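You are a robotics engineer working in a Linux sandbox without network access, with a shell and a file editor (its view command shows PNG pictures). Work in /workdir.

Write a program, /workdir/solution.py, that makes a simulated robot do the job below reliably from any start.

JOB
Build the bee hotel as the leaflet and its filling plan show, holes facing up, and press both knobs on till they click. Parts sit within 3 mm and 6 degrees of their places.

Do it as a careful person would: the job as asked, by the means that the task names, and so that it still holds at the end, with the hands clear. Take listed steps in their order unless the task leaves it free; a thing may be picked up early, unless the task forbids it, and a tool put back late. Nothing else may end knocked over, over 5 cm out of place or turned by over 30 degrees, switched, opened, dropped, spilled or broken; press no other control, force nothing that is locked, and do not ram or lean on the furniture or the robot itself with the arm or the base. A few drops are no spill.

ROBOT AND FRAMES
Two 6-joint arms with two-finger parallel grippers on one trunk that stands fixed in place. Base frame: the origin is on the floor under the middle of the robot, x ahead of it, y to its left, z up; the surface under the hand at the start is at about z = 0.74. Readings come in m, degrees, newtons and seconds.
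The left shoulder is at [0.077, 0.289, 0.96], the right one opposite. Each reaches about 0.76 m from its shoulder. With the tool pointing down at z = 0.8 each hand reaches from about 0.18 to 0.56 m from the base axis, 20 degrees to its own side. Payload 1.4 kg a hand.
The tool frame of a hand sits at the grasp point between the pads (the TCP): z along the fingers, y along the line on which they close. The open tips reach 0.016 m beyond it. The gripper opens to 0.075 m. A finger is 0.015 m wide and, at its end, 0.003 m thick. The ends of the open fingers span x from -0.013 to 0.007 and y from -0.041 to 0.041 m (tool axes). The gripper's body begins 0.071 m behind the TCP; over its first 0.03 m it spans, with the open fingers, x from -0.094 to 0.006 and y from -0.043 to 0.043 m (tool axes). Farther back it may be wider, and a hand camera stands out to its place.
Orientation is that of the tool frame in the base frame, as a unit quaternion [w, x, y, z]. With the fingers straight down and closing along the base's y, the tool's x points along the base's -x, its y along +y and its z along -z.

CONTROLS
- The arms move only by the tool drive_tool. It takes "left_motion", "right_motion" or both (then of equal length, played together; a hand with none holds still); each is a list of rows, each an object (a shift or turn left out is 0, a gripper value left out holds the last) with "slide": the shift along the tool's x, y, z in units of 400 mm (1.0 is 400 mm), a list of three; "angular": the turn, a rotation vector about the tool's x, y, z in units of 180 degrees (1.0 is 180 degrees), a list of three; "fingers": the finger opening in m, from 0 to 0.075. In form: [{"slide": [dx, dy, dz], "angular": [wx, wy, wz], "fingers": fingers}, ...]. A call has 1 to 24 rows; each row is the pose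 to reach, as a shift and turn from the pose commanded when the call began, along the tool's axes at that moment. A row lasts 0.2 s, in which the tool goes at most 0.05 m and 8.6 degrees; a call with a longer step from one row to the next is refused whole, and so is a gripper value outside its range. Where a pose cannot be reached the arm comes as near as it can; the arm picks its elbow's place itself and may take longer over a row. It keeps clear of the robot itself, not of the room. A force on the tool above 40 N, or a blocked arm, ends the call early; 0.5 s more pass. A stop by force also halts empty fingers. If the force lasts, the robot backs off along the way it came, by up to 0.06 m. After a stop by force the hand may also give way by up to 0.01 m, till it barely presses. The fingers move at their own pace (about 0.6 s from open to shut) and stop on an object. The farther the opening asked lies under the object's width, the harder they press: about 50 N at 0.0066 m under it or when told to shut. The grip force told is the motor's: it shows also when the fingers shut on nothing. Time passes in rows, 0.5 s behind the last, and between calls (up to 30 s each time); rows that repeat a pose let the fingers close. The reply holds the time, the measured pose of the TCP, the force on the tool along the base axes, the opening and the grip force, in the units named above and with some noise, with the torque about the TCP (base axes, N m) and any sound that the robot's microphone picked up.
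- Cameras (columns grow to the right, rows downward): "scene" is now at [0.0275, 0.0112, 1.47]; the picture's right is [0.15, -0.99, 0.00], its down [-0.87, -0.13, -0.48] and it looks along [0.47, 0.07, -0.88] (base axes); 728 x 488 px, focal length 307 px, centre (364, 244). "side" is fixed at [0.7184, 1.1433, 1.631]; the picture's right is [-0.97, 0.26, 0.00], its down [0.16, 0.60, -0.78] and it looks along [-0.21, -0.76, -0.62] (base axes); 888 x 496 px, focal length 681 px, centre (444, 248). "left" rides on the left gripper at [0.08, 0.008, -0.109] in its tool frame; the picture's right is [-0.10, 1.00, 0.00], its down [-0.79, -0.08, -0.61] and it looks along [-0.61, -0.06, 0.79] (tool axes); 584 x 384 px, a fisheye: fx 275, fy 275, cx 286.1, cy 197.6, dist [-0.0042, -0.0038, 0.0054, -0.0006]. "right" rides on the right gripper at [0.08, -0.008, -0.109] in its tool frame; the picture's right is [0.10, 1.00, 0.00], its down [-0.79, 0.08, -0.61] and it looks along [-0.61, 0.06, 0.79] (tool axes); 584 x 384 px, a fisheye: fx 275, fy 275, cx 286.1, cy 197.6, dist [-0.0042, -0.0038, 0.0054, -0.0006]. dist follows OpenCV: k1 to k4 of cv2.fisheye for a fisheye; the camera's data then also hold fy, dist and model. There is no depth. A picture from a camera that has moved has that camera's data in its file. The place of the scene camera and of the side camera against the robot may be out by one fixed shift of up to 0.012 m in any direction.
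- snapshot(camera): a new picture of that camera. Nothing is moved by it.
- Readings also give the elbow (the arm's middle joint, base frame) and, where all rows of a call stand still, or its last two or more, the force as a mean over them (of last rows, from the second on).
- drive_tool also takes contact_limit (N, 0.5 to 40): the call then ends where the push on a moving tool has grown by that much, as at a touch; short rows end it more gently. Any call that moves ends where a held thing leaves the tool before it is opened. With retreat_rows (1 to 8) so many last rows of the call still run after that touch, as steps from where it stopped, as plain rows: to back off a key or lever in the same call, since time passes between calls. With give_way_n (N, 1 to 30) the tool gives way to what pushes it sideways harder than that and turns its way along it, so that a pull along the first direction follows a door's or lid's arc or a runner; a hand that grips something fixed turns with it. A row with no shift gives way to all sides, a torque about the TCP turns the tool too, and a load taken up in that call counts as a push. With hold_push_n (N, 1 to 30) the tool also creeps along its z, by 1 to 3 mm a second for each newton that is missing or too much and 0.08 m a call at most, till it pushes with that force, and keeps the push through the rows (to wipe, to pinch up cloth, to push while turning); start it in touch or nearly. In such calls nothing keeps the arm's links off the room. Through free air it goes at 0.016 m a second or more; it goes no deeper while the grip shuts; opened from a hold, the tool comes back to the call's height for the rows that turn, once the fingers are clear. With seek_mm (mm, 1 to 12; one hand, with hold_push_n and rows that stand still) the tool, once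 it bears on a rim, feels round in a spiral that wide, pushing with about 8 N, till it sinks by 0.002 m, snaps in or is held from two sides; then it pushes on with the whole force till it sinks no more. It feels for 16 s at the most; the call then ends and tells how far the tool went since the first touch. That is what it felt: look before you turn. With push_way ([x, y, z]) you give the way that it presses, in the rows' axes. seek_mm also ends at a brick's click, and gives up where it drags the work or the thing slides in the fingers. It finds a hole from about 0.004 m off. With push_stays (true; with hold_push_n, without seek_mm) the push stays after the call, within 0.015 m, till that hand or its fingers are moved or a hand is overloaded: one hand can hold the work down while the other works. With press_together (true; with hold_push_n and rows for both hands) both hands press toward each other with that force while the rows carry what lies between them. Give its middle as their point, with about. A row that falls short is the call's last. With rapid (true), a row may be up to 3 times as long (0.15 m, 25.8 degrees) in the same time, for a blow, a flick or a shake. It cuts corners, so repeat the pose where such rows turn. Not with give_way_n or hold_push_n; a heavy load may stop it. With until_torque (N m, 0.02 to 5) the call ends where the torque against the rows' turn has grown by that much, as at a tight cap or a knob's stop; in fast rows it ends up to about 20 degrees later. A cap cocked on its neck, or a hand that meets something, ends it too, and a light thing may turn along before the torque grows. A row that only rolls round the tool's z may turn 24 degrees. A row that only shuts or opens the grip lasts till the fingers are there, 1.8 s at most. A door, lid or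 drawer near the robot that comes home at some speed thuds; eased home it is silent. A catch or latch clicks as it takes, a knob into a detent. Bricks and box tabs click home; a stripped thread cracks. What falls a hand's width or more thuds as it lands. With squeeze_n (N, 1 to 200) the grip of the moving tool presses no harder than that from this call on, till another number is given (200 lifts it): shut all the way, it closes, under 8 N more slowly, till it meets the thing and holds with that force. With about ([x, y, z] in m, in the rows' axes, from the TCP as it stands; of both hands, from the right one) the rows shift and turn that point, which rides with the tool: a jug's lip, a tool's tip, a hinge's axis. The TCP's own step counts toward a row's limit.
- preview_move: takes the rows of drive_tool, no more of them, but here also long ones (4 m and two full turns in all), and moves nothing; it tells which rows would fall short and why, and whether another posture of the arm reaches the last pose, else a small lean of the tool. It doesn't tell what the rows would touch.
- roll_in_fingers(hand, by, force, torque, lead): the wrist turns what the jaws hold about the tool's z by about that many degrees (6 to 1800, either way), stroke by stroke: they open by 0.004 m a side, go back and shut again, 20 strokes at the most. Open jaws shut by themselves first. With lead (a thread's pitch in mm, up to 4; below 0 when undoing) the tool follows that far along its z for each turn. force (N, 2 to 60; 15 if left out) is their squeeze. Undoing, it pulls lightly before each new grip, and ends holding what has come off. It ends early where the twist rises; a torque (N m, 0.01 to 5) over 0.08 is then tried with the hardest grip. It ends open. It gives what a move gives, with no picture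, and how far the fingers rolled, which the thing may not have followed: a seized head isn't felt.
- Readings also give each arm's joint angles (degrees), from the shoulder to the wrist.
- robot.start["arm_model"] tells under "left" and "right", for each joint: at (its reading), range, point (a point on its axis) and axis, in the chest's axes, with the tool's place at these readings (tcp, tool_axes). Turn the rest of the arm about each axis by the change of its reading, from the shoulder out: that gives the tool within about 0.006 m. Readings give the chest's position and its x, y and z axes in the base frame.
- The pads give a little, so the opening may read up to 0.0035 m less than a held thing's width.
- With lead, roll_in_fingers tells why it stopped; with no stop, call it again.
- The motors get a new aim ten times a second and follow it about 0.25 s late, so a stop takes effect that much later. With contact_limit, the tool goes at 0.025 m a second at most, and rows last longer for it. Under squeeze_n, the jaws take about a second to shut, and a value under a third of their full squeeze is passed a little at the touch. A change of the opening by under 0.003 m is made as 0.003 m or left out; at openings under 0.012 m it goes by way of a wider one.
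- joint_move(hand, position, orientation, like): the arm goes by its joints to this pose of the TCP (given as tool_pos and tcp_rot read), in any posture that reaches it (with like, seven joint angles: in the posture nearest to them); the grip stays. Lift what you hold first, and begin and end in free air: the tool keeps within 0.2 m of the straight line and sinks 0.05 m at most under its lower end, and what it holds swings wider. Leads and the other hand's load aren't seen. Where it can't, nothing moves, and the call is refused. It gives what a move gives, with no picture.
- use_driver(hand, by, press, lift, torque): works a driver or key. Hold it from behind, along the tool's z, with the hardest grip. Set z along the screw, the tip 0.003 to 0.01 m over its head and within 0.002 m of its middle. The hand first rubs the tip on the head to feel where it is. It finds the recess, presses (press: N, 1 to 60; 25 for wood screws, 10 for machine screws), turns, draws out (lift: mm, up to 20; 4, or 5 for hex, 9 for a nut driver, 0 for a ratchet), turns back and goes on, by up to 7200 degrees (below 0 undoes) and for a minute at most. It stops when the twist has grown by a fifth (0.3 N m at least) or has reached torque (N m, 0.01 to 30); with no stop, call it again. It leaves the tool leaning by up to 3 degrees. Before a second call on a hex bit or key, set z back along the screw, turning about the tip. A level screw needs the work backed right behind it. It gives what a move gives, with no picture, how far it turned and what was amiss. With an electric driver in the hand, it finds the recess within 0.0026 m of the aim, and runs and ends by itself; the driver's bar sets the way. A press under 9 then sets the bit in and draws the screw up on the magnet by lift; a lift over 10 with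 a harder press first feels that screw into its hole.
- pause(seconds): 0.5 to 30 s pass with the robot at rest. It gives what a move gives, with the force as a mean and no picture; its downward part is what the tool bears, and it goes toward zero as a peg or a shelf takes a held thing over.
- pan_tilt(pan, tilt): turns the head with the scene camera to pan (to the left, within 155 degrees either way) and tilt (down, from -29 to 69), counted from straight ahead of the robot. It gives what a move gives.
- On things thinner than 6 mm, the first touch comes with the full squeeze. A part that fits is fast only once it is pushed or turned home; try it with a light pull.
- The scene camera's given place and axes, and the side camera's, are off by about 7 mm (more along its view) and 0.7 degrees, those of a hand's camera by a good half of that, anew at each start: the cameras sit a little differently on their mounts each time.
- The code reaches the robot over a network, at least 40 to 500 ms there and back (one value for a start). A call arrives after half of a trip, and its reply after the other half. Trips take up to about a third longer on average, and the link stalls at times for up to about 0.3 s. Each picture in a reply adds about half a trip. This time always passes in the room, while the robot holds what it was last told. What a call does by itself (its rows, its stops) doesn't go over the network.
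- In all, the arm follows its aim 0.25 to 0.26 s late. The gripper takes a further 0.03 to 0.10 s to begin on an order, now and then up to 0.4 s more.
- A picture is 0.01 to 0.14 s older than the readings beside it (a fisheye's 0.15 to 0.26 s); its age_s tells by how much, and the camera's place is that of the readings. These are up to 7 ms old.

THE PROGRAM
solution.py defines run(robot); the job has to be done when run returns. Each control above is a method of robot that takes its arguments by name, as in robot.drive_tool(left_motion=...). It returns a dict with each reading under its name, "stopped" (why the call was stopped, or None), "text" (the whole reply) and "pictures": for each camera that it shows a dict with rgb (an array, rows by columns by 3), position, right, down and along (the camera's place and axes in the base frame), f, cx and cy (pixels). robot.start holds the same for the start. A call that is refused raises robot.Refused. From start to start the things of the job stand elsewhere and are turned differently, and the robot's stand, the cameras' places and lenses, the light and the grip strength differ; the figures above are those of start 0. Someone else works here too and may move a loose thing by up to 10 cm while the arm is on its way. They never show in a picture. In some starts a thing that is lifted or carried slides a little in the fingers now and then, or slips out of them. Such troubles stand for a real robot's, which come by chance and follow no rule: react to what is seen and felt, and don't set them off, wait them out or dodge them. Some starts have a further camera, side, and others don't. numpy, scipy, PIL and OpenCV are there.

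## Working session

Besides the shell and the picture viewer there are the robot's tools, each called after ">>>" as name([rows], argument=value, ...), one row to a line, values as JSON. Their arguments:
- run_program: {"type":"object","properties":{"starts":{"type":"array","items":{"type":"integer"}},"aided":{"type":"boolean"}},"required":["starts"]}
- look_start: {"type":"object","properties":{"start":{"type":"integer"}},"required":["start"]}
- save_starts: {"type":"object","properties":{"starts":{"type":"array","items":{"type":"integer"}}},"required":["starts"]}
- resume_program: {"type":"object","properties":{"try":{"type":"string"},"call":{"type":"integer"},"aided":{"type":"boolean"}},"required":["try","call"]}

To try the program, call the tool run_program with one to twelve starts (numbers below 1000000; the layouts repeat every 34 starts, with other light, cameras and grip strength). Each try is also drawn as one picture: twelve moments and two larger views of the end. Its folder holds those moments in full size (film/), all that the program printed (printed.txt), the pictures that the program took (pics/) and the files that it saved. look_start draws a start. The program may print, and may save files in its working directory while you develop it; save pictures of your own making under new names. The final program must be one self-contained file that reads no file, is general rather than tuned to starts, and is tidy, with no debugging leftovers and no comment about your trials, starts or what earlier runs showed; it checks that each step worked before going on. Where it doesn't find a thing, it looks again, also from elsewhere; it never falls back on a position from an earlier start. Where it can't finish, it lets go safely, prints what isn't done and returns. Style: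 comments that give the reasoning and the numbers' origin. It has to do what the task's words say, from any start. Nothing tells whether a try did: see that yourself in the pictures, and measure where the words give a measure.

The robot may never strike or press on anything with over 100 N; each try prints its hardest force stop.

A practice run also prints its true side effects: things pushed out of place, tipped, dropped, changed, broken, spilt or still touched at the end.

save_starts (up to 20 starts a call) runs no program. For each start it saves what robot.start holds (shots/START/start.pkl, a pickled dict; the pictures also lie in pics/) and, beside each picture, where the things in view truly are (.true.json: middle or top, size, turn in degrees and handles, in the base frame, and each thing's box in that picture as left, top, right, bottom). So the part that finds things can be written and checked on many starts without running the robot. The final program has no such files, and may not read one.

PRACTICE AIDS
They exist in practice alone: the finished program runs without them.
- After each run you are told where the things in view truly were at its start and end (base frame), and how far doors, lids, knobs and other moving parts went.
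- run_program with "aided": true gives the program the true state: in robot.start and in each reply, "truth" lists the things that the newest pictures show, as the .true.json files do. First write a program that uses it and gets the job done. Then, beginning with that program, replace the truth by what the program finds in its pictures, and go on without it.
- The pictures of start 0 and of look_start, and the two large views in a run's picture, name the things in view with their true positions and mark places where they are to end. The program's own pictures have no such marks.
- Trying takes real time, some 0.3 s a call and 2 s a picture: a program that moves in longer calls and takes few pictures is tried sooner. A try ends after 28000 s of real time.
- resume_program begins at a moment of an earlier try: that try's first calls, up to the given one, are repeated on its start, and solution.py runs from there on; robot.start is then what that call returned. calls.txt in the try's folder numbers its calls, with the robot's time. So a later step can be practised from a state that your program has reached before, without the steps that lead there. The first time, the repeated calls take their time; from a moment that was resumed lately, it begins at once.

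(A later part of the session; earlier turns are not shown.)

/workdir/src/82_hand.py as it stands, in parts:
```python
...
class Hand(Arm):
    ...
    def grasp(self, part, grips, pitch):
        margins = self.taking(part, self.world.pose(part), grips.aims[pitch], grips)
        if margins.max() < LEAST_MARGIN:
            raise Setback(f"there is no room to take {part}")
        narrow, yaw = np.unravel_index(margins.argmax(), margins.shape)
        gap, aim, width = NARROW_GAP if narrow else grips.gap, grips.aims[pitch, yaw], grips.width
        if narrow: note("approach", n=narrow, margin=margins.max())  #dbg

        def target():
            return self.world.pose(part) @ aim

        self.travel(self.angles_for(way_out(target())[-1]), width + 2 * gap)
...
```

```bash
cd /workdir; echo 'def print(*a, **k): pass' >> dev/x_drop.py; python3 dev/drops.py 23 "range(12)" 400 | sed 's/there is no room to ta/NOROOM/g; s/ p[0-9]*s:0\.[0-9]*//g' | cut -c1-330
```

```text
== 0 c94 short 2 low: p20r:0.87 Fx32 t46 e7 (T z40 t46) p21r:0.85 Fx29 t46 e7 p22r:0.90 Fx27 t46 e9 p23r:0.89 Fx30 t46 e9 [sh2 h1 48°/18 14,7 lie1] p24r:0.94 p25r:0.94 G43 p26r:0.91 p27r:0.97 p28r:0.99 placed [sh2 h1 15°/9 12,9 H] p30r:1.00 p31r:1.00 G11 p32r:0.91 p33r:0.80 p34r:0.98 placed [sh1 h1 24°/9 14,8 H]
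== 0 c173 short 1 low: [sh1 h1 24°/9 12,8 H] p40r:0.92 p41r:0.92 G11 p42r:0.87 p43r:0.80 p44r:1.00 placed [cly h0 15°/9 14,14 H]
== 0 c247 block 1 low: p55r:1.00 Fx150 t88 e7 (T z22 t90) p56r:1.00 Ff116 t90 e5 [bl1 h1 40°/36 2,10 lie1] p57r:0.89 p58r:0.93 E93/155 !something keeps the ha; !R (out of reach); p60r:1.00 Fx150 t97 e9 (T z22 t90) p61r:1.00 Fx116 t90 e6 [bl1 h0 22°/36 2,8 lie0] p62l:0.85 E67/68 p63l:0.90 E81/104 !something keeps the ha; p65r:1.0
== 1 c117 short 2 way: p26r:0.63 Fx19 t85 e19 (T z51 t88) p27r:0.86 Fx64 t89 e8 [sh2 h1 0°/18 8,1 lie0] p28r:0.88 p29r:0.82 G43 p30r:0.83 p31r:0.25
== 1 c144 short 2 slip: !R (row 4 (right hand):; p33l:0.86 Ff60 t90 e5 (T z6 t90) p34l:0.90 Fx69 t90 e5 [sh2 h0 48°/18 4,7 lie1] p35l:0.96 p36l:0.92 G42 p37l:0.09 p38l:0.08 p39l:0.48* placed [sh2 h0 24°/9 12,9 H] p41l:0.45* !is not where it was; p43l:0.93 Ff79 t90 e5 (T z6 t90) p44l:0.98 Ff72 t90 e5 [sh2 h0 22°/18 1,13 lie0] p45
== 1 c365 block 3 low: p84r:0.79 Ff58 t90 e11 (T z22 t90) p85r:0.95 Ff73 t90 e12 E-57/16 [re3 h1 15°/9 14,14 lie1] G42 placed [bl3 h1 22°/18 13,4 lie0] p92r:0.94 E-67/16 p93r:0.96 E-82/21 G44 p94r:0.90 p95r:0.88 p96r:0.99 placed [bl3 h1 48°/18 -24,12 lie1] !NOROOM; [bl3 h1 40°/36 -25,3 lie1] !NOROOM; [bl3 h1 -22°/36 -25,2 lie1] 
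== 1 c593 reeds 3 low: p140r:0.87 Ff61 t90 e15 (T z22 t90) p141r:0.95 Fx48 t90 e13 p142r:0.99 Fx84 t90 e12 [re3 h1 32°/36 12,10 lie1] p143r:0.93 p144r:0.81 G42 p145r:0.73 p146r:0.85 p147r:0.97 placed [re3 h1 24°/9 14,9 H] p149r:0.88* p150r:0.83 G42 p151r:0.81 p152r:0.79 p153r:0.81 placed [re2 h1 5°/9 -22,6 H]
== 2 c169 block 1 way: p38l:0.89 [bl1 h0 24°/9 14,14 H] p39l:0.95 E78/162 p40l:0.93 E72/170 G43 p41l:0.92 p42l:0.93 p43l:0.93 placed [bl2 h1 15°/9 14,14 H]
== 2 c216 block 2 low: p48r:0.97 [bl2 h1 24°/9 12,14 H] p49r:0.99 E76/157 p50r:0.97 E70/154 G43 p51r:0.90 p52r:0.89 p53r:0.91 placed [bl3 h1 15°/9 14,14 H]
== 2 c361 reeds 1 way: p78r:0.96 Ff91 t90 e4 (T z22 t90) p79r:0.92 Ff89 t90 e5 [re1 h1 0°/36 10,10 lie0] p80r:0.92 p81r:0.90 G43 p82r:0.76 p83r:0.76 p84r:0.87 placed [re1 h1 57°/9 7,7 H] p86r:0.97 p87r:0.94 G43 p88r:0.91 p89r:0.88 p90r:0.90 placed [re2 h1 24°/9 14,6 H]
== 2 c435 reeds 2 low: p95r:0.88 [re2 h1 15°/9 2,14 lie1] G43 p98r:0.51 p99r:0.58 p100r:0.84 placed [re2 h1 32°/9 13,6 H] p102r:0.92 p103r:0.87 G42 p104r:0.85 p105r:0.86 p106r:0.59 placed [re3 h1 24°/9 14,6 H]
== 2 c554 guard low: p126l:0.97 [gud h1 24°/9 14,14 H] p127r:0.82 p128r:0.86* G16 p129r:0.70 p130r:0.73 p131r:0.85 placed [kn2 h0 15°/9 14,14 H]
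== 2 c598 knob 2 low: p136l:0.93 Fx85 t46 e16 (T z12 t89) p137l:0.97 Ff81 t90 e13 [kn2 h0 48°/9 5,5 lie1] p139l:1.00 G23 p140l:0.93 p141l:0.82 p142l:1.00 placed [kn2 h1 15°/9 14,14 H] p144r:1.00 p145r:1.00 G23 p146r:1.00 p147r:1.00 p148r:0.94 placed [kn1 h0 -15°/9 8,12 lie1]
== 2 c712 knob 1 way: p165l:1.00 [kn1 h1 15°/9 14,14 H] p166r:1.00 p167r:0.96 G23 p168r:0.91 p169r:0.83 p170r:1.00 placed
== 3 c27 long 1 way: p8r:0.95 Fx65 t9 e14 (T z43 t9) p9r:0.90 Fx65 t9 e12 [lo1 h1 5°/9 6,14 H] p10r:0.99 p11r:1.00 G11 p12r:0.87 p13r:0.85 p14r:0.95 placed [lo2 h1 5°/9 14,14 H]
== 3 c79 long 2 low: p19r:0.89 Fx54 t91 e13 (T z28 t90) p20r:0.88 Fx52 t91 e13 [lo2 h1 -22°/18 -25,-26 lie1] !NOROOM; [lo2 h1 -22°/18 -27,-26 lie1] !NOROOM; [lo2 h1 -22°/18 -29,-26 lie1] !NOROOM; [lo2 h0 -40°/18 -33,14 lie1] !NOROOM; [lo2 h1 22°/18 -30,-23 lie1] !NOROOM; [lo2 h1 -32°/18 -30,-30 lie1] !there is no room 
== 3 c127 short 1 low: [sh1 h1 40°/9 13,13 H] p34r:0.98 p35r:0.89 G11 p36r:0.91 p37r:0.91 p38r:0.95 placed [sh2 h1 32°/9 13,13 H]
== 3 c174 short 2 low: p43r:0.92 Fx71 t120 e11 (T z22 t119) p44r:0.90 Fx70 t121 e12 [bl3 h1 15°/9 14,14 lie1] G43
== 3 c197 block 3 way: [sh2 h1 48°/18 9,-25 lie0] G43 !R (row 2 (right hand):; placed [bl2 h1 15°/9 14,14 lie1] G43
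== 3 c243 block 2 low: [sh2 h1 40°/18 -22,-22 lie1] !NOROOM; [sh2 h1 22°/18 7,-26 lie1] !short 2 is not where i; [sh2 h1 -32°/18 -24,-24 lie1] !NOROOM; [sh2 h1 -22°/18 7,-24 lie1] G43 !R (row 14 (right hand); placed [sh2 h1 48°/18 1,2 lie1] !short 2 is not where i; [sh2 h1 40°/9 13,13 H]
== 3 c458 log 2 way: p105r:0.99 [lo2 h1 24°/9 14,14 H] p106r:0.99 E75/253 p107r:0.91 E70/234 G42 p108r:0.66 p109r:0.80 p110r:0.98 placed [lo1 h0 40°/9 13,13 H]
== 3 c509 log 1 low: p115l:0.89 [lo1 h0 40°/9 11,13 H] p116l:0.92 E60/81 p117l:0.96 E50/83 G42 p118l:0.82 p119l:0.77 p120l:0.98 placed [re2 h1 5°/9 14,12 H]
== 3 c559 reeds 2 low: p125r:0.94 Ff89 t180 e11 (T z42 t0) p126r:0.90 [re2 h1 5°/9 12,12 H] p127r:0.91 p128r:0.88 G43 p129r:0.81 p130r:0.78 p131r:0.80 placed [re3 h1 5°/9 -23,6 H]
== 4 c62 long 2 way: p14r:0.82 Fx61 t89 e12 (T z20 t90) p15r:0.79 Fx56 t88 e14 [lo2 h1 -22°/18 -25,-24 lie1] !NOROOM; [lo2 h1 22°/18 -24,-26 lie1] !NOROOM; [lo2 h1 22°/18 -26,-26 lie1] !NOROOM; [lo2 h1 -22°/18 -27,-24 lie1] !NOROOM; [lo2 h1 22°/18 -28,-26 lie1] !NOROOM; [lo2 h1 -22°/18 -29,-24 lie1] !there is no room t
== 4 c166 clay low: p40l:0.85 Fx71 t92 e10 (T z26 t88) p41l:0.97 Fx81 t92 e9 [cly h0 57°/9 13,11 H] p43l:0.92 G44 p44l:0.97 p45l:0.81 p46l:0.80 placed [bl2 h1 15°/9 14,14 H]
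== 4 c271 block 1 low: p63l:0.84 Ff69 t90 e13 (T z22 t90) p64l:0.95 Ff81 t90 e13 [bl1 h0 0°/18 8,11 lie0] p65l:0.99 p66l:0.67 E48/17 !has its holes at the o; [bl1 h0 -22°/18 3,7 lie1] p68l:0.97 p69l:1.00 G43 p70l:0.97 p71l:0.86 p72l:0.00 placed [bl1 h0 40°/9 13,13 H] p74l:0.88 E60/78 p75l:0.82 E53/100 G43 p76l:0.81 p77l:0.70 p78
== 4 c353 log 1 low: p83l:0.94 [lo1 h0 24°/9 14,14 H] p84l:1.00 E77/160 p85l:0.99 E72/169 G42 p86l:0.86 p87l:0.92 p88l:1.00 placed [lo2 h0 15°/9 14,14 H]
== 4 c456 reeds 2 way: p105r:0.86 Ff72 t90 e16 (T z22 t90) p106r:0.95 Ff81 t90 e16 [re2 h1 0°/36 6,10 lie0] p107r:0.97 p108r:0.87 G42 p109r:0.79 p110r:0.78 p111r:0.97 placed [re2 h1 48°/9 13,5 H] p114r:0.92 G42 p115r:0.75 p116r:0.78 p117r:0.48 placed [re3 h1 32°/9 13,6 H]
== 4 c528 reeds 3 way: p122r:0.97 Ff68 t90 e13 (T z22 t90) p123r:0.90 Ff66 t90 e13 [re3 h1 48°/9 4,5 H] p124r:0.88 p125r:0.88 !something keeps the ha; p127r:0.97 Ff64 t90 e10 p128r:0.91 Fx67 t90 e11 [re3 h1 22°/18 4,7 lie0] p129r:0.87 p130r:0.72 !something keeps the ha; p132r:0.88 Ff67 t90 e13 p133r:0.91 Fx67 t90 e13 [re3 h1 40°
== 4 c664 guard way: p155l:0.82 Fx61 t21 e19 (T z52 t20) p156l:0.91 Fx79 t20 e14 [gud h0 24°/9 14,14 H] p157l:0.85 p158l:0.87 G15 p159l:0.65 p160l:0.66 p161l:0.82 placed [kn1 h0 15°/9 14,14 H]
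== 5 c28 long 1 low: [lo1 h0 15°/9 12,5 H] p9l:0.85 p10l:0.90 G11 p11l:0.69 p12l:0.76 p13l:0.90 placed [lo2 h0 15°/9 11,5 H]
== 5 c132 short 1 way: p26r:0.86 Fx63 t88 e7 (T z23 t90) p27r:0.83 Fx60 t89 e6 [sh1 h0 22°/18 -2,13 lie0] p28l:0.92 p29l:0.92 G43 p30l:0.80 p31l:0.93 p32l:0.89 placed [sh1 h0 48°/18 4,7 lie1] p34l:1.00 p35l:0.97 G42 p36l:0.87 p37l:0.92 p38l:0.98 placed [sh1 h0 15°/9 14,9 H] p40l:1.00 p41l:0.98 G11 p42l:0.78 p43l:0.78 p44l:1.00 p
== 5 c362 block 2 low: p77r:0.92 Fx65 t90 e5 (T z22 t90) p78r:0.97 [bl2 h1 32°/9 9,13 H] p79r:0.52* !is not where it was; p81r:0.82 Ff46 t90 e5 p82r:0.95 Fx66 t90 e5 [bl2 h1 -32°/18 14,11 lie0] p83r:0.91 p84r:0.95 G43 p85r:0.92 p86r:0.98 p87r:0.87 placed [bl2 h1 40°/9 3,4 H] p90r:0.75 E52/93 !something keeps the ha; p92r:0.88 Ff
== 5 c563 log 2 low: p128r:0.95 Fx90 t88 e10 (T z22 t90) p129r:0.86 Ff72 t90 e11 [lo2 h1 48°/9 7,8 H] p130r:0.93 E56/64 p131r:0.98 E40/45 G42 p132r:0.76 p133r:0.82 p134r:0.92 placed [re1 h1 48°/9 13,7 H]
== 5 c672 reeds 2 low: p151r:0.99 Fx93 t90 e7 (T z22 t90) p152r:0.94 Ff89 t90 e7 [re2 h1 -22°/36 1,6 lie1] p153r:0.89 p154r:0.98 G42 p155r:0.82 p156r:0.79 p157r:0.91 placed [re2 h0 32°/9 11,6 H] p159l:0.92 p160l:0.93 G42 p161l:0.83 p162l:0.85 p163l:0.67 placed [gud h0 15°/9 14,14 H]
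== 6 c158 clay low: p37l:0.99 Ff98 t90 e14 (T z22 t90) p38l:0.95 Ff94 t90 e15 E-42/51 [cly h0 -40°/36 2,12 lie1] p39l:0.84 E49/53 p40l:0.86 !something keeps the ha; p42l:0.99 Ff98 t90 e13 (T z22 t90) p43l:0.93 Ff92 t90 e14 E-46/76 [cly h0 57°/9 3,11 H] p44l:0.93 E40/74 p45l:0.85 G44 p46l:0.98 p47l:0.98 p48l:0.95 placed [bl2 h1 1
== 6 c225 block 2 slip: !R (row 13 (right hand); p53r:0.76 Fx46 t88 e25 (T z30 t90) p54r:0.86 Fx56 t89 e12 E-52/33 [bl3 h1 15°/9 11,14 lie1] G43 placed [bl2 h1 40°/36 10,12 lie1] p61r:0.80 E85/72 p62r:0.77 E93/141 G44 p63r:0.33 p64r:0.33 p65r:1.00 placed [bl2 h0 24°/9 14,14 H] p67l:0.94 E77/144 p68l:0.96 E72/154 G43
== 6 c292 block 2 low: p70r:0.94 [bl2 h1 5°/9 14,14 H] p71r:0.93 E93/149 p72r:0.93 E89/165 G43 p73r:0.79 p74r:0.82 p75r:0.84 placed [bl1 h0 24°/9 14,14 H]
== 6 c371 block 3 low: p86r:0.84 Ff67 t90 e20 (T z22 t90) p87r:0.93 Ff78 t90 e20 E-52/14 [bl3 h1 22°/18 3,2 lie0] p88r:0.91 E-67/19 p89r:0.91 E-81/18 G43 p90r:0.90 p91r:0.85 p92r:0.89 placed [bl3 h1 22°/18 13,1 lie0] p94r:0.86 E66/68 p95r:0.90 E80/80 G43 p96r:0.88 p97r:0.88 p98r:0.80 placed [bl3 h0 -22°/18 10,7 lie1] p100l:0.92 
== 6 c493 log 1 low: p115l:0.98 [lo1 h0 24°/9 14,14 H] p116l:1.00 E78/161 p117l:0.99 E72/172 G42 p118l:0.84 p119l:0.94 p120l:1.00 placed [lo2 h1 15°/9 14,14 H]
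== 6 c565 reeds 3 low: p131l:0.80 Fx45 t171 e38 (T z22 t90) p132l:0.94 Fx51 t90 e6 [re3 h0 48°/9 -23,13 lie1] !NOROOM; [re3 h0 -48°/36 -24,12 lie1] !NOROOM; [re3 h0 57°/9 -24,13 lie1] !NOROOM; [re3 h0 -40°/18 -25,14 lie1] !NOROOM; [re3 h0 22°/36 -25,9 lie1] !NOROOM; [re3 h0 40°/36 -25,12 lie1] !NOROOM; 
== 6 c615 reeds 2 low: p145r:0.95 Ff89 t90 e16 (T z22 t90) p146r:0.89 Ff83 t90 e16 [re2 h1 40°/18 14,14 lie1] p147r:0.89 p148r:0.85* G42 p149r:0.81 p150r:0.72 p151r:0.78 placed [re2 h0 32°/9 13,6 H] p153l:0.90 p154l:0.86 G42 p155l:0.79 p156l:0.81 p157l:0.79 placed [re1 h1 32°/9 13,6 H]
== 6 c688 reeds 1 low: p162r:0.83 Ff66 t0 e11 (T z42 t0) p163r:0.86 Ff69 t0 e12 [re1 h1 32°/9 11,6 H] p164r:0.85 p165r:0.82 G42 p166r:0.79 p167r:0.73 p168r:0.66 placed [gud h0 15°/9 14,14 H]
== 7 c168 block 1 low: p38l:0.89 Ff78 t90 e10 (T z22 t90) p39l:0.77 Ff67 t90 e9 E-55/12 [bl1 h0 0°/18 12,12 lie0] p40l:1.00 p41l:0.81 E-45/11 G43 p42l:0.79 p43l:0.75 p44l:0.96 placed [bl1 h0 -32°/18 14,13 lie1] p46l:0.94 p47l:1.00 G43 p48l:0.77 p49l:0.93 p50l:0.97 placed [bl1 h0 24°/9 14,14 H] p52l:0.95 E78/131 p53l:0.92 E73/157
== 7 c347 log 2 low: p79r:0.99 Ff91 t90 e5 (T z21 t90) p80r:0.96 Ff87 t90 e5 E-52/15 [lo2 h1 32°/18 2,6 lie0] p81r:0.97 E-77/10 p82r:0.89 E-89/12 G42 p83r:0.86 p84r:0.52 p85r:0.98 placed [lo2 h1 48°/9 11,9 H] p88r:0.93 E42/77 G42 p89r:0.88 p90r:0.92 p91r:0.98 placed [re2 h1 24°/9 14,8 H]
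== 7 c420 reeds 2 low: p96r:0.90 Fx69 t90 e6 (T z22 t90) p97r:1.00 Ff66 t90 e6 [re1 h1 15°/9 14,14 lie1] G42 placed [re2 h1 -22°/18 6,13 lie0] p104r:0.86 p105r:0.88 G43 p106r:0.82 p107r:0.83 p108r:0.96 placed [re2 h1 48°/9 12,7 H] p111r:0.96 G42 p112r:0.77 p113r:0.83 p114r:0.88 placed [re1 h1 15°/9 12,7 H]
== 7 c516 reeds 1 low: p119r:1.00 Ff100 t90 e11 (T z22 t90) p120r:0.97 Ff97 t90 e12 [re1 h1 -22°/18 11,8 lie1] p121r:0.78 p122r:0.95 !something keeps the ha; p124r:1.00 Ff100 t90 e9 p125r:0.92 Ff92 t90 e10 [re1 h1 48°/9 13,5 H] p126r:0.95 p127r:0.96 G43 p128r:0.66 p129r:0.66 p130r:0.53 placed [re3 h1 24°/9 14,6 H]
== 7 c634 knob 1 low: p147l:1.00 Ff100 t90 e5 (T z12 t90) p148l:1.00 Fx100 t90 e5 [kn1 h0 48°/18 6,9 lie1] p149l:1.00 p150l:0.97 G22 p151l:1.00 p152l:0.86 p153l:0.00 placed [kn1 h0 24°/9 14,14 H] p155l:1.00 p156l:1.00 G23 p157l:0.91 p158l:0.88 p159l:0.94 placed [kn2 h0 32°/9 13,9 H]
== 8 c28 long 2 way: p8r:0.90 Fx50 t120 e22 (T z19 t119) p9r:0.91 Fx51 t119 e23 [lo2 h1 40°/18 3,5 lie0] p10r:0.82 p11r:0.88* G43 p12r:0.83 p13r:0.77 p14r:0.73 placed [lo2 h0 40°/18 7,13 lie1] p16l:0.85 p17l:0.84 G43 p18l:0.91 p19l:0.93 p20l:1.00 placed [lo2 h0 5°/9 14,14 H] p22l:0.97 p23l:0.97 G11 p24l:0.90 p25l:0.90 p26l:0.84 
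== 8 c130 long 1 low: p31r:0.75 Fx47 t119 e26 (T z19 t119) p32r:0.84 Fx56 t119 e25 [lo1 h1 -40°/18 -25,-23 lie1] !NOROOM; [lo1 h1 -32°/18 -24,-24 lie0] !NOROOM; [lo1 h1 -40°/18 -27,-23 lie1] !NOROOM; [lo1 h1 -32°/18 -26,-23 lie1] !NOROOM; [lo1 h1 -32°/18 -26,-24 lie0] !NOROOM; [lo1 h1 -40°/18 -29,-23 lie1] !there is no
== 8 c349 block 1 way: p79l:0.88 Fx67 t110 e13 (T z38 t71) p80l:0.99 Fx82 t110 e14 E-83/141 [bl1 h0 48°/18 14,14 lie1] p81l:0.93 E92/186 p82l:0.93 E97/243 G43 p83l:0.95 p84l:0.91 p85l:0.94 placed [bl1 h0 24°/9 14,14 H] p87l:0.92 E77/176 p88l:0.89 E72/194 G43 p89l:0.84 p90l:0.79 p91l:0.86 placed [bl2 h1 15°/9 14,14 H]
== 8 c421 block 2 way: p96r:0.87 Ff71 t90 e16 (T z22 t90) p97r:0.84 Ff71 t90 e17 [bl2 h1 0°/18 2,12 lie0] p98r:1.00 p99r:0.89* E-46/23 G43 p100r:0.82 p101r:0.74 p102r:0.87 placed [bl2 h1 48°/9 13,5 H] p104r:0.91 E59/95 p105r:0.90* E43/72 G43 p106r:0.83 p107r:0.92 p108r:0.86 placed [bl3 h1 15°/9 14,14 H]
== 8 c491 block 3 low: p113r:1.00 Ff100 t90 e22 (T z22 t90) p114r:0.86 Ff86 t90 e22 [bl3 h1 -32°/18 14,13 lie1] !R (row 1 (right hand):; !R (row 5 (right hand):; !R (row 11 (right hand); [bl3 h1 -32°/18 12,13 lie1] !R (row 2 (right hand):; !R (row 7 (right hand):; !R (row 7 (right hand):; !R (row 7 (right hand):; [bl3 h1 57°/9 1
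== 8 c634 reeds 2 low: p142r:0.93 Ff82 t90 e20 (T z22 t90) p143r:0.96 Ff87 t90 e20 [re2 h1 40°/18 9,14 lie1] p144r:0.89 p145r:0.75 G43 p146r:0.55 p147r:0.63 p148r:0.90* placed [re2 h1 24°/9 12,10 H] p150r:0.90 p151r:0.85 G42 p152r:0.84 p153r:0.82 p154r:0.74 placed [re3 h1 40°/9 13,7 H]
== 8 c722 reeds 3 low: p163r:0.94 Ff84 t90 e18 (T z22 t90) p164r:0.90 Ff83 t90 e17 [re3 h1 22°/18 13,12 lie0] p165r:0.89 p166r:0.77 G42 !R (row 16 (right hand); !R (row 6 (right hand):; !R (row 5 (right hand):; p167r:0.65 p168r:0.68 p169r:0.90 placed [re3 h1 32°/18 9,9 lie0] p171r:0.92 p172r:0.72 G42 p173r:0.76 p174r:0.64 p175r:
== 8 c815 reeds 1 way: p182r:0.72 Fx28 t129 e80 (T z50 t180) p183r:0.92 Ff2 t180 e17 p184r:0.74 Ff1 t180 e22 p185r:0.00 Ff0 t90 e40 !no part for this step ; p193r:0.62 Fx24 t127 e129 p194r:0.00 Ff0 t180 e14 p195r:0.00 Ff0 t90 e33 !R (row 11 (right hand); p197r:0.69 Fx32 t129 e79 p198r:0.79 Ff10 t180 e21 p199r:0.54 Ff5 t180 e21 !
== 9 c137 block 1 low: p32r:0.92 Ff74 t90 e6 (T z22 t90) p33r:0.88 Ff73 t90 e5 E-52/49 [bl1 h1 22°/36 2,11 lie0] p34r:0.90 E66/88 p35r:0.87 E81/110 !something keeps the ha;
== 9 c156 block 1 slip: !R (row 4 (right hand):; p37r:0.78 Fx43 t90 e6 (T z22 t90) p38r:0.94 Ff60 t90 e5 E-51/46 [re3 h1 15°/9 10,14 lie1] !reeds 3 is not where i; [bl1 h1 0°/18 12,12 lie0] p41r:1.00 p42r:0.95 E47/46 G43 p43r:0.81 p44r:0.83 p45r:1.00 placed [bl1 h1 48°/9 12,7 H] p48r:0.28* !is not where it was; p50r:0.95 Ff91 t9
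== 9 c270 block 2 low: p67l:0.91 Ff81 t90 e20 (T z22 t90) p68l:0.99 Ff90 t90 e18 E-60/12 [bl2 h0 22°/18 13,13 lie0] p69l:0.94 E-67/16 p70l:0.94 E-82/19 G43 p71l:0.93 p72l:0.96 p73l:0.95 placed [bl2 h0 48°/9 13,7 H] p76l:0.98 E43/90 G43 p77l:0.79 p78l:0.82 p79l:0.92 placed [bl3 h1 15°/9 14,14 H]
== 9 c344 block 3 way: p84r:0.93 [bl3 h1 24°/9 14,14 H] p85r:0.90 E77/98 p86r:0.91 E72/119 G43 p87r:0.82 p88r:0.76 p89r:0.91 placed [cly h1 -5°/9 13,10 H]
== 10 c28 long 2 low: p8r:0.65 Fx24 t130 e18 (T z36 t8) p9r:0.64 Fx27 t133 e17 p10r:0.83 Fx38 t46 e15 (T z40 t48) p11r:0.97 Fx41 t45 e15 [lo2 h1 40°/18 7,8 lie1] p12r:0.98 p13r:0.91 G43 p14r:0.91 p15r:0.95 p16r:1.00 placed [lo2 h1 5°/9 12,14 H] p18r:0.82 p19r:0.67 G11 p20r:0.76 p21r:0.75 p22r:0.80 placed [lo1 h1 5°/9 14,12 H]
== 10 c176 short 1 low: [sh1 h1 15°/9 12,9 H] p40r:0.83* p41r:0.83 G11 p42r:0.81 p43r:0.80 p44r:0.97 placed [bl1 h1 15°/9 14,14 H]
== 10 c389 reeds 1 low: p85r:0.93 [re1 h1 24°/9 12,7 H] p86r:0.90 p87r:0.90 G42 p88r:0.85 p89r:0.84 p90r:0.79 placed [re2 h1 24°/9 14,6 H]
== 11 c27 long 2 low: p8r:0.91 Fx46 t48 e7 (T z40 t48) p9r:0.89 Fx42 t47 e5 p10r:0.98 Fx46 t46 e5 [lo2 h1 40°/18 5,11 lie1] p11r:0.95 p12r:0.95 G43 p13r:0.86 p14r:0.94 p15r:1.00 placed [lo2 h1 5°/9 12,14 H] p17r:0.91* p18r:0.93 G11 p19r:0.75 p20r:0.78 p21r:0.65 p22r:0.71 p23r:0.65 p24r:0.79 p25r:0.68 p26r:0.82 !does not go in; p
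== 11 c229 long 1 slip: !R (row 8 (right hand):; p47r:0.95 Fx57 t176 e306 (T z38 t0) p48r:0.58 Fx32 t27 e268 p49r:0.92 Fx2 t90 e48 p50r:0.91 [lo1 h0 48°/9 -24,-1 lie1] !NOROOM; [lo1 h1 40°/18 1,11 lie1] p52r:0.28* !is not where it was; p54r:1.00 [lo1 h0 15°/9 -32,14 lie1] !NOROOM; [lo1 h1 5°/9 1,14 lie1] p56r:0.39 !is not where 
== 11 c464 short 1 low: p117r:0.96 Fx82 t89 e8 (T z28 t90) p118r:0.89 Fx53 t97 e9 [sh1 h1 22°/18 13,13 lie0] p119r:0.96* p120r:0.96 G43 p121r:0.68 p122r:0.77 p123r:0.99* placed [sh1 h0 48°/18 10,7 lie1] p125l:1.00 p126l:0.91 G43 p127l:0.86 p128l:0.89 p129l:0.94 placed [sh1 h0 15°/9 14,11 H] p131l:0.96 p132l:0.98 G11 p133l:0.93 p
== 11 c561 clay low: p140l:0.84 Fx69 t95 e6 (T z25 t86) p141l:0.97 Fx79 t96 e4 E-67/62 [cly h1 48°/18 14,14 lie1] p142r:0.91 E90/166 p143r:0.92 E97/250 G44 p144r:0.90 p145r:0.93 p146r:0.88 placed [cly h1 15°/9 14,14 H] p148r:0.95 E85/147 p149r:0.95 E81/134 G44 p150r:0.92 p151r:0.93 p152r:0.86 placed [bl1 h0 15°/9 14,14 H]
== 11 c635 block 1 way: p157l:0.90 Ff80 t90 e7 (T z22 t90) p158l:0.94 Fx83 t90 e7 [bl1 h0 -22°/18 13,5 lie1] p159l:1.00 p160l:1.00 G43 p161l:0.95 p162l:0.95 p163l:0.90 placed [bl1 h0 40°/9 13,13 H] p165l:0.89 E57/103 p166l:0.85 E49/105 G43
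== 11 c680 block 1 slip: !L (row 9 (left hand): ; p168l:0.90 [bl1 h1 15°/9 14,14 H] p169r:0.53* !is not where it was; p171l:0.93 Fx83 t90 e6 (T z25 t89) p172l:0.91 Fx83 t91 e8 E-51/74 [bl1 h0 48°/9 13,7 H] p173l:0.85 E53/66 p174l:0.93 G43 p175l:0.83 p176l:0.83 p177l:0.92 placed [bl2 h1 15°/9 14,14 H]
== 11 c739 block 2 slip: !R (row 8 (right hand):; p182r:0.99 Fx98 t90 e10 (T z22 t90) p183r:0.95 Ff94 t90 e10 E-50/48 [bl2 h1 48°/9 13,4 H] p184r:0.81 E55/62 p185r:0.99 E42/75 G43 p186r:0.92 p187r:0.84 p188r:0.88 placed [bl3 h1 15°/9 14,14 H]
== 11 c787 block 3 low: p193r:0.86 Fx73 t90 e6 (T z22 t90) p194r:1.00 Fx87 t90 e5 [bl3 h1 0°/18 12,12 lie0] p195r:1.00 p196r:0.19* !is not where it was; p198r:1.00 Ff97 t90 e7 (T z22 t90) p199r:0.88 Ff87 t90 e5 E-46/49 [bl3 h1 32°/18 9,9 lie1] p200r:0.94 E78/100 p201r:0.94 E89/204 G43
== 11 c827 block 3 slip: !R (row 17 (right hand); p203r:0.95 Fx91 t90 e6 (T z22 t90) p204r:0.83 Ff79 t90 e6 [bl3 h1 0°/18 12,12 lie0] p205r:0.90 p206r:0.91 G43 p207r:0.60 p208r:0.53 p209r:0.97 placed [bl3 h1 40°/9 5,4 H] p212r:0.90 E55/115 !something keeps the ha; p214r:0.86 Fx72 t90 e12 (T z22 t90) p215r:0.93 Ff80 t90 e13 [bl3 
== 11 c919 log 2 low: p225r:0.99 Fx97 t90 e5 (T z22 t90) p226r:0.95 Fx92 t90 e7 [lo2 h1 22°/18 13,13 lie0] p227r:0.97 E-68/12 p228r:0.91 E-80/13 G42 p229r:0.87 p230r:0.86 p231r:0.94 placed [lo2 h0 48°/9 5,12 H] p233l:0.99 E56/98 p234l:0.98 !something keeps the ha; p236l:0.82 Ff44 t90 e446 (T z43 t0) p237l:0.55 Fx10 t156 e606 p23
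== 11 c1045 reeds 1 low: p255r:0.96 Ff91 t90 e8 (T z22 t90) p256r:0.96 Ff89 t90 e8 [re1 h1 22°/18 13,13 lie0] p257r:0.94 p258r:0.76 G43 p259r:0.69 p260r:0.66 p261r:0.83 placed [re1 h0 57°/9 13,8 H] p263l:0.97 p264l:0.99 G42 p265l:0.87 p266l:0.82 p267l:0.93 placed [re3 h1 15°/9 14,6 H]
== 11 c1117 reeds 3 low: p272r:0.92 [re3 h1 -40°/18 3,14 lie1] p273r:0.94 p274r:0.85 G42 p275r:0.89 p276r:0.87 p277r:0.88 placed [re3 h0 15°/9 14,6 H] p279l:0.79 p280l:0.82 G42 p281l:0.84 p282l:0.81 p283l:0.69 placed [re2 h1 32°/9 13,6 H]
== 11 c1189 reeds 2 low: p288r:0.97 Ff93 t90 e13 (T z22 t90) p289r:0.96 Ff91 t90 e11 [re2 h1 40°/18 14,14 lie1] p290r:0.95 p291r:0.79 G42 p292r:0.80 p293r:0.77 p294r:0.86 placed [re2 h1 32°/9 11,6 H] p296r:0.83 p297r:0.84 G42 p298r:0.74 p299r:0.79 p300r:0.68 placed [gud h0 32°/9 13,13 H]
== 11 c1293 knob 1 low: p313l:1.00 [kn1 h0 32°/9 3,9 H] p314l:1.00 p315l:1.00 G23 p316l:0.81 p317l:0.88 p318l:0.86 p319l:0.81 p320l:0.98 placed [kn2 h0 15°/9 14,14 lie1]
== 11 c1378 knob 2 low: p331r:1.00 [kn2 h1 24°/9 14,14 H] p332r:1.00 p333r:0.84 G22 p334r:0.63 p335r:0.59 p336r:0.61 p337r:0.66 p338r:0.55 p339r:0.63 p340r:0.63 p341r:0.63 !does not go in; p342r:0.63 p343r:0.69 !R (row 1 (right hand):; [kn2 h1 5°/9 14,14 H] p345r:1.00 p346r:0.94* G23 p347r:0.91 p348r:0.97 p349r:0.88 p350r:1.00 p
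```

```bash
cd /workdir; cat dev/multi.py | head -30; cat dev/replay.py; cat tmp/k4.py; cat dev/show.py
```

```text
# multi.py RUN "[(start,pic),...]" cols scale [raw] : pictures of several tries with their fits -> tmp/a.png
exec(open('/workdir/dev/lib.py').read())
a=sys.argv;ims=[];sc=float(a[4]);raw=len(a)>5
for s,p in eval(a[2]):
    L=logof(int(a[1]),s);F=sorted((f for f in glob.glob(rundir(int(a[1]),s)+'/pics/*.png') if not os.path.basename(f).startswith('000')),key=lambda f:int(os.path.basename(f).split('_')[0]))
    im=cv2.imread(F[p-1]);im=np.clip(255*(im/255)**.75,0,255).astype(np.uint8);im=cv2.resize(im,None,fx=sc,fy=sc,interpolation=cv2.INTER_CUBIC);t=f'{s}/{p}'
    for e in L:
        if e['name']=='note' and e['tag_']=='fit' and e['kw']['pic']==p and e['kw']['_on'] is not None and not raw:
            k=e['kw'];t+=f" {k['name'][:3]}{k['match']}"
            for (x,y),on in zip((k['_px']+.5)*sc,k['_on']): cv2.circle(im,(int(x),int(y)),1,(0,255,0) if on else (0,0,255),-1)
    if 'scene' not in F[p-1]: im=im[::-1,::-1].copy()
    else: im=im[int(70*sc):int(454*sc),int(72*sc):int(656*sc)].copy()
    cv2.putText(im,t,(2,16),0,.5,(0,255,255),1);ims.append(im)
mont(ims,int(a[3]),'/workdir/tmp/a.png')
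# replay.py RUN START: runs the current sources against a recorded try, as far as the calls agree
exec(open('/workdir/dev/lib.py').read())
class Diverged(Exception): pass
class Replay:
    class Refused(Exception): pass
    def __init__(s,n,st,strict=True):
        s.L=[e for e in logof(n,st) if e['name']!='note'];s.start=s.L[0]['rep'];s.i=0;s.strict=strict;s.npic=0
        s.F=sorted((f for f in glob.glob(rundir(n,st)+'/pics/*.png') if not os.path.basename(f).startswith('000')),key=lambda f:int(os.path.basename(f).split('_')[0]))
    def __getattr__(s,name):
        def call(**kw):
            s.i+=1
            if s.i>=len(s.L): raise Diverged('end of log')
            e=s.L[s.i]
            if e['name']!=name: raise Diverged(f'call {s.i}: {name} instead of {e["name"]}')
            if 'refused' in e: raise s.Refused(e['refused'])
            rep=dict(e['rep'])
            if name=='snapshot':
                rep['pictures']={c:dict(p,rgb=cv2.imread(s.F[s.npic])[...,::-1].copy()) for c,p in rep['pictures'].items()};s.npic+=1
            return rep
        return call
NOTES=[];DBG={}
def note(tag,**kw): NOTES.append((tag,kw))
def note_state(eyes): pass
def note_fit(eyes,view,name,fit,lw): NOTES.append(('fit',dict(name=name,fit=fit,view=view,lw=lw)))
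if __name__=='__main__':
    R=Replay(int(sys.argv[1]),sys.argv[2])
    try: run(R)
    except Diverged as e: print('diverged',e)
    print(' '.join(f"{k['name']}:{k['fit'].match:.2f}" for t,k in NOTES[-30:] if t=='fit'))
exec(open('/workdir/tmp/ev.py').read().split("if __name__=='__main__':\n    import mult")[0])
def st_at(n,s,pic): return at_state([e['kw'] for e in logof(n,s) if e['name']=='note' and e['tag_']=='state' and e['kw']['_pic']==pic][0])
class Done(Exception): pass
def carry(self,part,grips,seat,takes,leaves):
    m=joint_merit(takes,leaves);i=np.unravel_index(m.argmax(),m.shape)
    print('   ',part,'n',len(grips.poses),i[0],i[1],f'{takes[i]:.0f} {leaves[i]:.0f}',seat.holder or (seat.pose[:2,3].round(2),round(seat.lie[2,2])),end=' ')
    hand=self.hands[i[0]];mg=hand.taking(part,self.world.pose(part),grips.aims[i[1]],grips);g=grips.poses[i[1],np.unravel_index(mg.argmax(),mg.shape)[1]]
    if seat.holder: raise Done
    turns=symmetries(part);self.world.add(part,None,seat.pose@seat.lie@turns[seat.margins(hand,part,turns@g,grips.width).argmax()],spread(1,1))
Builder.carry=carry
if __name__=='__main__':
  for n,s,pic,part,step in ((22,10,39,'short 1','short dividers'),(22,5,25,'short 1','short dividers'),(22,1,67,'block 3','clay and drilled blocks'),(22,9,65,'block 2','clay and drilled blocks'),(22,2,39,'block 1','clay and drilled blocks'),(22,4,51,'clay','clay and drilled blocks'),(22,10,9,'long 2','long dividers')):
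    b=st_at(n,s,pic);b.eyes.once_lost.add(part);print(s,part,b.world.pose(part)[:3,3].round(2))
    for _ in range(5):
        t=time.time()
        try: b.move_one([x for x in b.steps[step] if x.kind==kind_of(part)][-1:])
        except Done: print();break
        print(f'{time.time()-t:.0f}s')
# show.py RUN START [from] [to] [tags]: the notes of a try
import sys,pickle,glob,numpy as np
np.set_printoptions(precision=1,suppress=True,linewidth=200)
def fmt(v):
    if isinstance(v,float): return f'{v:.1f}'
    if isinstance(v,(np.ndarray,list)) and np.ndim(v)==1: return '['+' '.join(f'{x:.1f}' for x in v)+']'
    return str(v)
def lines(n,s,skip=()):
    L=pickle.load(open(glob.glob(f'/workdir/runs/{n:03d}_start{s}')[0]+'/log.pkl','rb'));call=0;out=[];pic=None
    for e in L[1:]:
        if e['name']!='note':
            call+=1
            if 'refused' in e: out.append(f"{call} REFUSED {e['refused'][:200]}")
            elif e['rep'].get('heard'): out.append(f"{call} HEARD {e['rep']['heard']}")
            continue
        k=e['kw']
        if e['tag_'] in skip or e['tag_'] in ('state','EXC'): continue
        if e['tag_']=='fit':
            t=f"{k['name'].replace(' ','')}:{k['match']:.2f}"+('*' if k['lw'] else '')
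            if pic==k['pic'] and out: out[-1]+=' '+t
            else: out.append(f"{call} p{k['pic']}{k['_cam'][0]} {t}")
            pic=k['pic']
        else: pic=None;out.append(f"{call} {e['tag_']} "+' '.join(fmt(v) if a in('part','off','text') else f'{a}={fmt(v)}' for a,v in k.items() if a[0]!='_'))
    return out
if __name__=='__main__':
    a=sys.argv;lo=int(a[3]) if len(a)>3 else 0;hi=int(a[4]) if len(a)>4 else 10**6
    for l in lines(int(a[1]),a[2],a[5].split(',') if len(a)>5 else ()):
        if lo<=int(l.split()[0])<=hi: print(l)
```

```bash
cd /workdir; python3 dev/multi.py 23 "[(3,20),(4,15),(8,32),(6,132),(1,96),(3,44)]" 3 0.8
```

```text
(no output)
```

View /workdir/tmp/a.png

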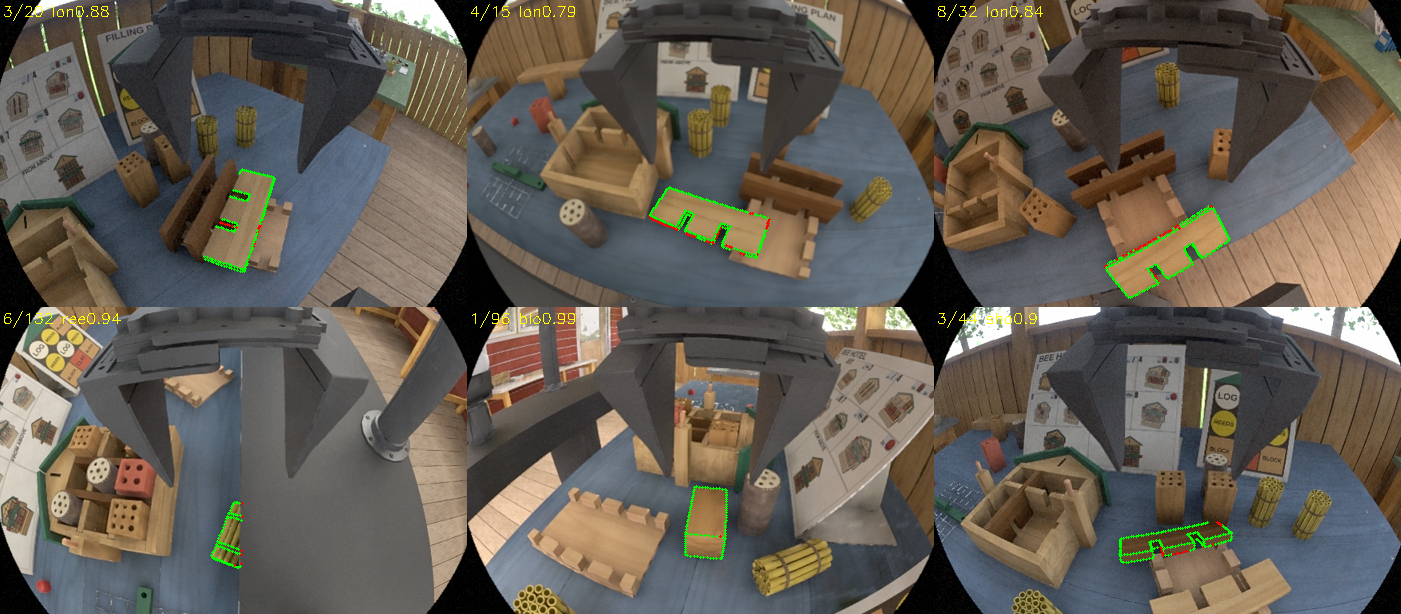

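```bash
cd /workdir; export OMP_NUM_THREADS=1; sed -n 1,25p tmp/ev.py; cat src/20_kin.py | sed -n 1,76p; grep -n "def clearance" -A22 src/30_shape.py
```

```text
exec(open('/workdir/tmp/t.py').read().split("if __name__=='__main__':\n    print([x")[0])
cv2.setNumThreads(1)
R0=Replay(22,0)
def at_state(st):
    b=Builder(R0);b.world.__dict__.update({k:(dict(v) if isinstance(v,dict) else v) for k,v in st['_w'].items()});b.world.cov=b.world.cov.astype(float);b.eyes.known=list(st['_known'])
    for h in b.hands: h.width=st['_width'][h.hand]
    return b
def clues_of(b,name,pic,cam,before=None):
    v=View(pic,cam+' camera');c=Colours(v,b.world.pose(v.camera),before and View(before))
    if name in b.eyes.known: b.eyes.known.remove(name)
    for sh,T in b.eyes.bodies(['robot']): c.claim(sh,T)
    if cam!='scene': c.claim(gripper_shape(0.075)[0],b.world.pose(cam))
    return Clues(c,name,b.eyes.screens(v,()))
def one(c):
    name=c['name'];t=time.time();h,p,st=c['close'][0];b=at_state(st);true=np.array(c['true']['centre']);rng=np.random.default_rng(1)
    sc=clues_of(at_state(c['state']),name,c['scene'],'scene',c['before']);cl=clues_of(b,name,p,h)
    P,_=fallen_poses(name,[sc],b.eyes.bodies(),c['at'],False,rng);e0=np.linalg.norm(put(P[0],middle_of(name))-true)/MM
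    inview=cl.view.usable[cl.view.index(cl.view.project(put(cl.back,true)))];rows=[]
    for flat in (True,False):
        for T,score in zip(*fallen_poses(name,[sc,cl],b.eyes.bodies(),c['at'],flat,rng)):
            doubt=on_table(name,4,6,T) if flat else spread(4,5)
            ex,cd=b.world.expect_at(cl.view.camera,T);fit=Fit(cl.view,SHAPES[kind_of(name)],ex,doubt+cd,cl.screens);U=inv(cl.back)@fit.pose
            f2=Fit(sc.view,SHAPES[kind_of(name)],sc.back@U,spread(2.5,1.5),sc.screens)
            rows.append((flat,score,fit.match,cl.support(fit),f2.match,sc.support(f2),np.linalg.norm(put(U,middle_of(name))-true)/MM,np.arccos(np.clip(U[2,2],-1,1))/DEG,U,fit.pose))
    return dict(id=c['id'],name=name,true=c['true'],e0=e0,inview=inview,rows=rows,time=time.time()-t)
# ---------------------------------------------------------------------------------------------
# Kinematics.  Lengths and ranges are those of robot.start["arm_model"], turned to the posture
# "upper arm up, forearm ahead, fingers down", from which the six angles q are counted here:
# base yaw, three parallel pitches, a sideways swing of the wrist and the hand's roll.
# ---------------------------------------------------------------------------------------------

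SIDE = {"left": 1, "right": -1}
DOWN = np.diag([-1.0, 1.0, -1.0])               # the tool's axes with the fingers straight down
SHOULDER_OUT, UPPER_ARM, WRIST_DROP = 0.02, 0.264, 0.074
FOREARM = np.array([0.245, 0.0, 0.06])
WRIST_TO_TCP = np.array([-0.044, 0.0, -0.1663])
# The elbow is straight at -76 degrees; it is kept 12 degrees short of that.  The other ranges
# keep 4 degrees in hand for the lead that friction asks for.
Q_LOW = np.array([-140, -60, -64, -170, -80, -114]) * DEG
Q_HIGH = np.array([140, 110, 75, -5, 80, 114]) * DEG


def arm_base(hand):
    return np.array([0.06, 0.3 * SIDE[hand], 0.96])


def forward(hand, q):
    pitch = np.cumsum(q[..., 1:4], axis=-1)
    reach = (turn(1, pitch[..., 0])[..., 2] * UPPER_ARM + turn(1, pitch[..., 1]) @ FOREARM
             - turn(1, pitch[..., 2])[..., 2] * WRIST_DROP + [SHOULDER_OUT, 0, 0])
    yaw = turn(2, q[..., 0])
    R = yaw @ turn(1, pitch[..., 2]) @ turn(0, q[..., 4]) @ turn(2, q[..., 5])
    return pose(arm_base(hand) + (yaw @ reach[..., None])[..., 0] + R @ WRIST_TO_TCP, R @ DOWN)


def inverse(hand, T, least_bend=0.0):
    """Angles (elbow up) for tool poses T.  A pose too far off is drawn in, at the same height."""
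    R = T[..., :3, :3] @ DOWN
    wrist = T[..., :3, 3] - R @ WRIST_TO_TCP - arm_base(hand)
    yaw = np.arctan2(wrist[..., 1], wrist[..., 0])
    M = turn(2, -yaw) @ R
    pitch = np.arctan2(M[..., 0, 2], M[..., 2, 2])
    out = np.hypot(wrist[..., 0], wrist[..., 1]) - SHOULDER_OUT + WRIST_DROP * np.sin(pitch)
    up = wrist[..., 2] + WRIST_DROP * np.cos(pitch)
    fore = np.linalg.norm(FOREARM)
    longest = UPPER_ARM ** 2 + fore ** 2 + 2 * UPPER_ARM * fore * np.cos(least_bend)
    out = np.minimum(out, np.sqrt(np.maximum(longest - up ** 2, 0)))
    bend = np.arccos(np.clip((out ** 2 + up ** 2 - UPPER_ARM ** 2 - fore ** 2) / (2 * UPPER_ARM * fore), -1, 1))
    shoulder = np.arctan2(out, up) - np.arctan2(fore * np.sin(bend), UPPER_ARM + fore * np.cos(bend))
    elbow = bend - np.arctan2(FOREARM[0], FOREARM[2])
    return np.stack([yaw, shoulder, elbow, pitch - shoulder - elbow,
                     -np.arcsin(np.clip(M[..., 1, 2], -1, 1)), np.arctan2(M[..., 1, 0], M[..., 1, 1])], -1)


def nearest_angles(hand, T):
    """Angles for T where it can be reached; else the hand comes in, or swings forward, as it must."""
    return np.clip(inverse(hand, T, 14 * DEG), Q_LOW, Q_HIGH)


def slack(q):
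    """How far the angles are from the nearest end of their ranges; below 0 is out of reach."""
    return np.minimum(q - Q_LOW, Q_HIGH - q).min(-1)


def tool_turned(yaw, pitch):
    """Fingers down, turned by yaw, then swung forward (away from the hand's camera) by pitch."""
    return turn(2, yaw) @ turn(1, -np.asarray(pitch)) @ DOWN


def joint_motions(hand, q):
    """The small motion of the hand, in the base frame, for a turn of each joint (as columns)."""
    steps = forward(hand, q + 1e-6 * np.eye(6)) @ inv(forward(hand, q))
    return np.vstack([steps[:, :3, 3].T, steps[:, 2, 1], steps[:, 0, 2], steps[:, 1, 0]]) / 1e-6


def levers(hand, q, point):
    """How a point that rides with the hand shifts for a turn of each joint (as columns)."""
    motions = joint_motions(hand, q)
    return motions[:3] + np.cross(motions[3:].T, point).T


86:def clearance(bodies, points, radii=0.0):
87-    """The least gap (up to 30 mm) between the bodies and each set of balls along the last axis."""
88-    gaps, reach = np.full(points.shape[:-1], 30 * MM) + radii, np.max(radii) + 30 * MM
89-    for shape, T in bodies:
90-        corners = put(T, shape.corners)
91-        near = ((points > corners.min(0) - reach) & (points < corners.max(0) + reach)).all(-1)
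92-        if near.any():
93-            local = put(inv(T), points[near])
94-            gaps[near] = np.min([gaps[near]] + [solid.gaps(local) for solid in shape.bulk], 0)
95-    return (gaps - radii).min(-1)
96-
97-
98-class Shape:
99-    """Solids, marks drawn on them, turned parts given as (centre, profile of radius and z), and
100-    sheer solids, which hide nothing but must not be hit."""
101-
102-    def __init__(self, solids, marks=(), turned=(), sheer=()):
103-        self.solids, self.turned = solids, turned
104-        self.planes = stack_planes([solid.planes for solid in solids])
105-        self.bulk = [*solids, *sheer]
106-        self.corners = np.vstack([solid.corners for solid in self.bulk])
107-        stuffs = np.array([solid.stuff for solid in solids] + [""])
108-        edges = list(marks)
```

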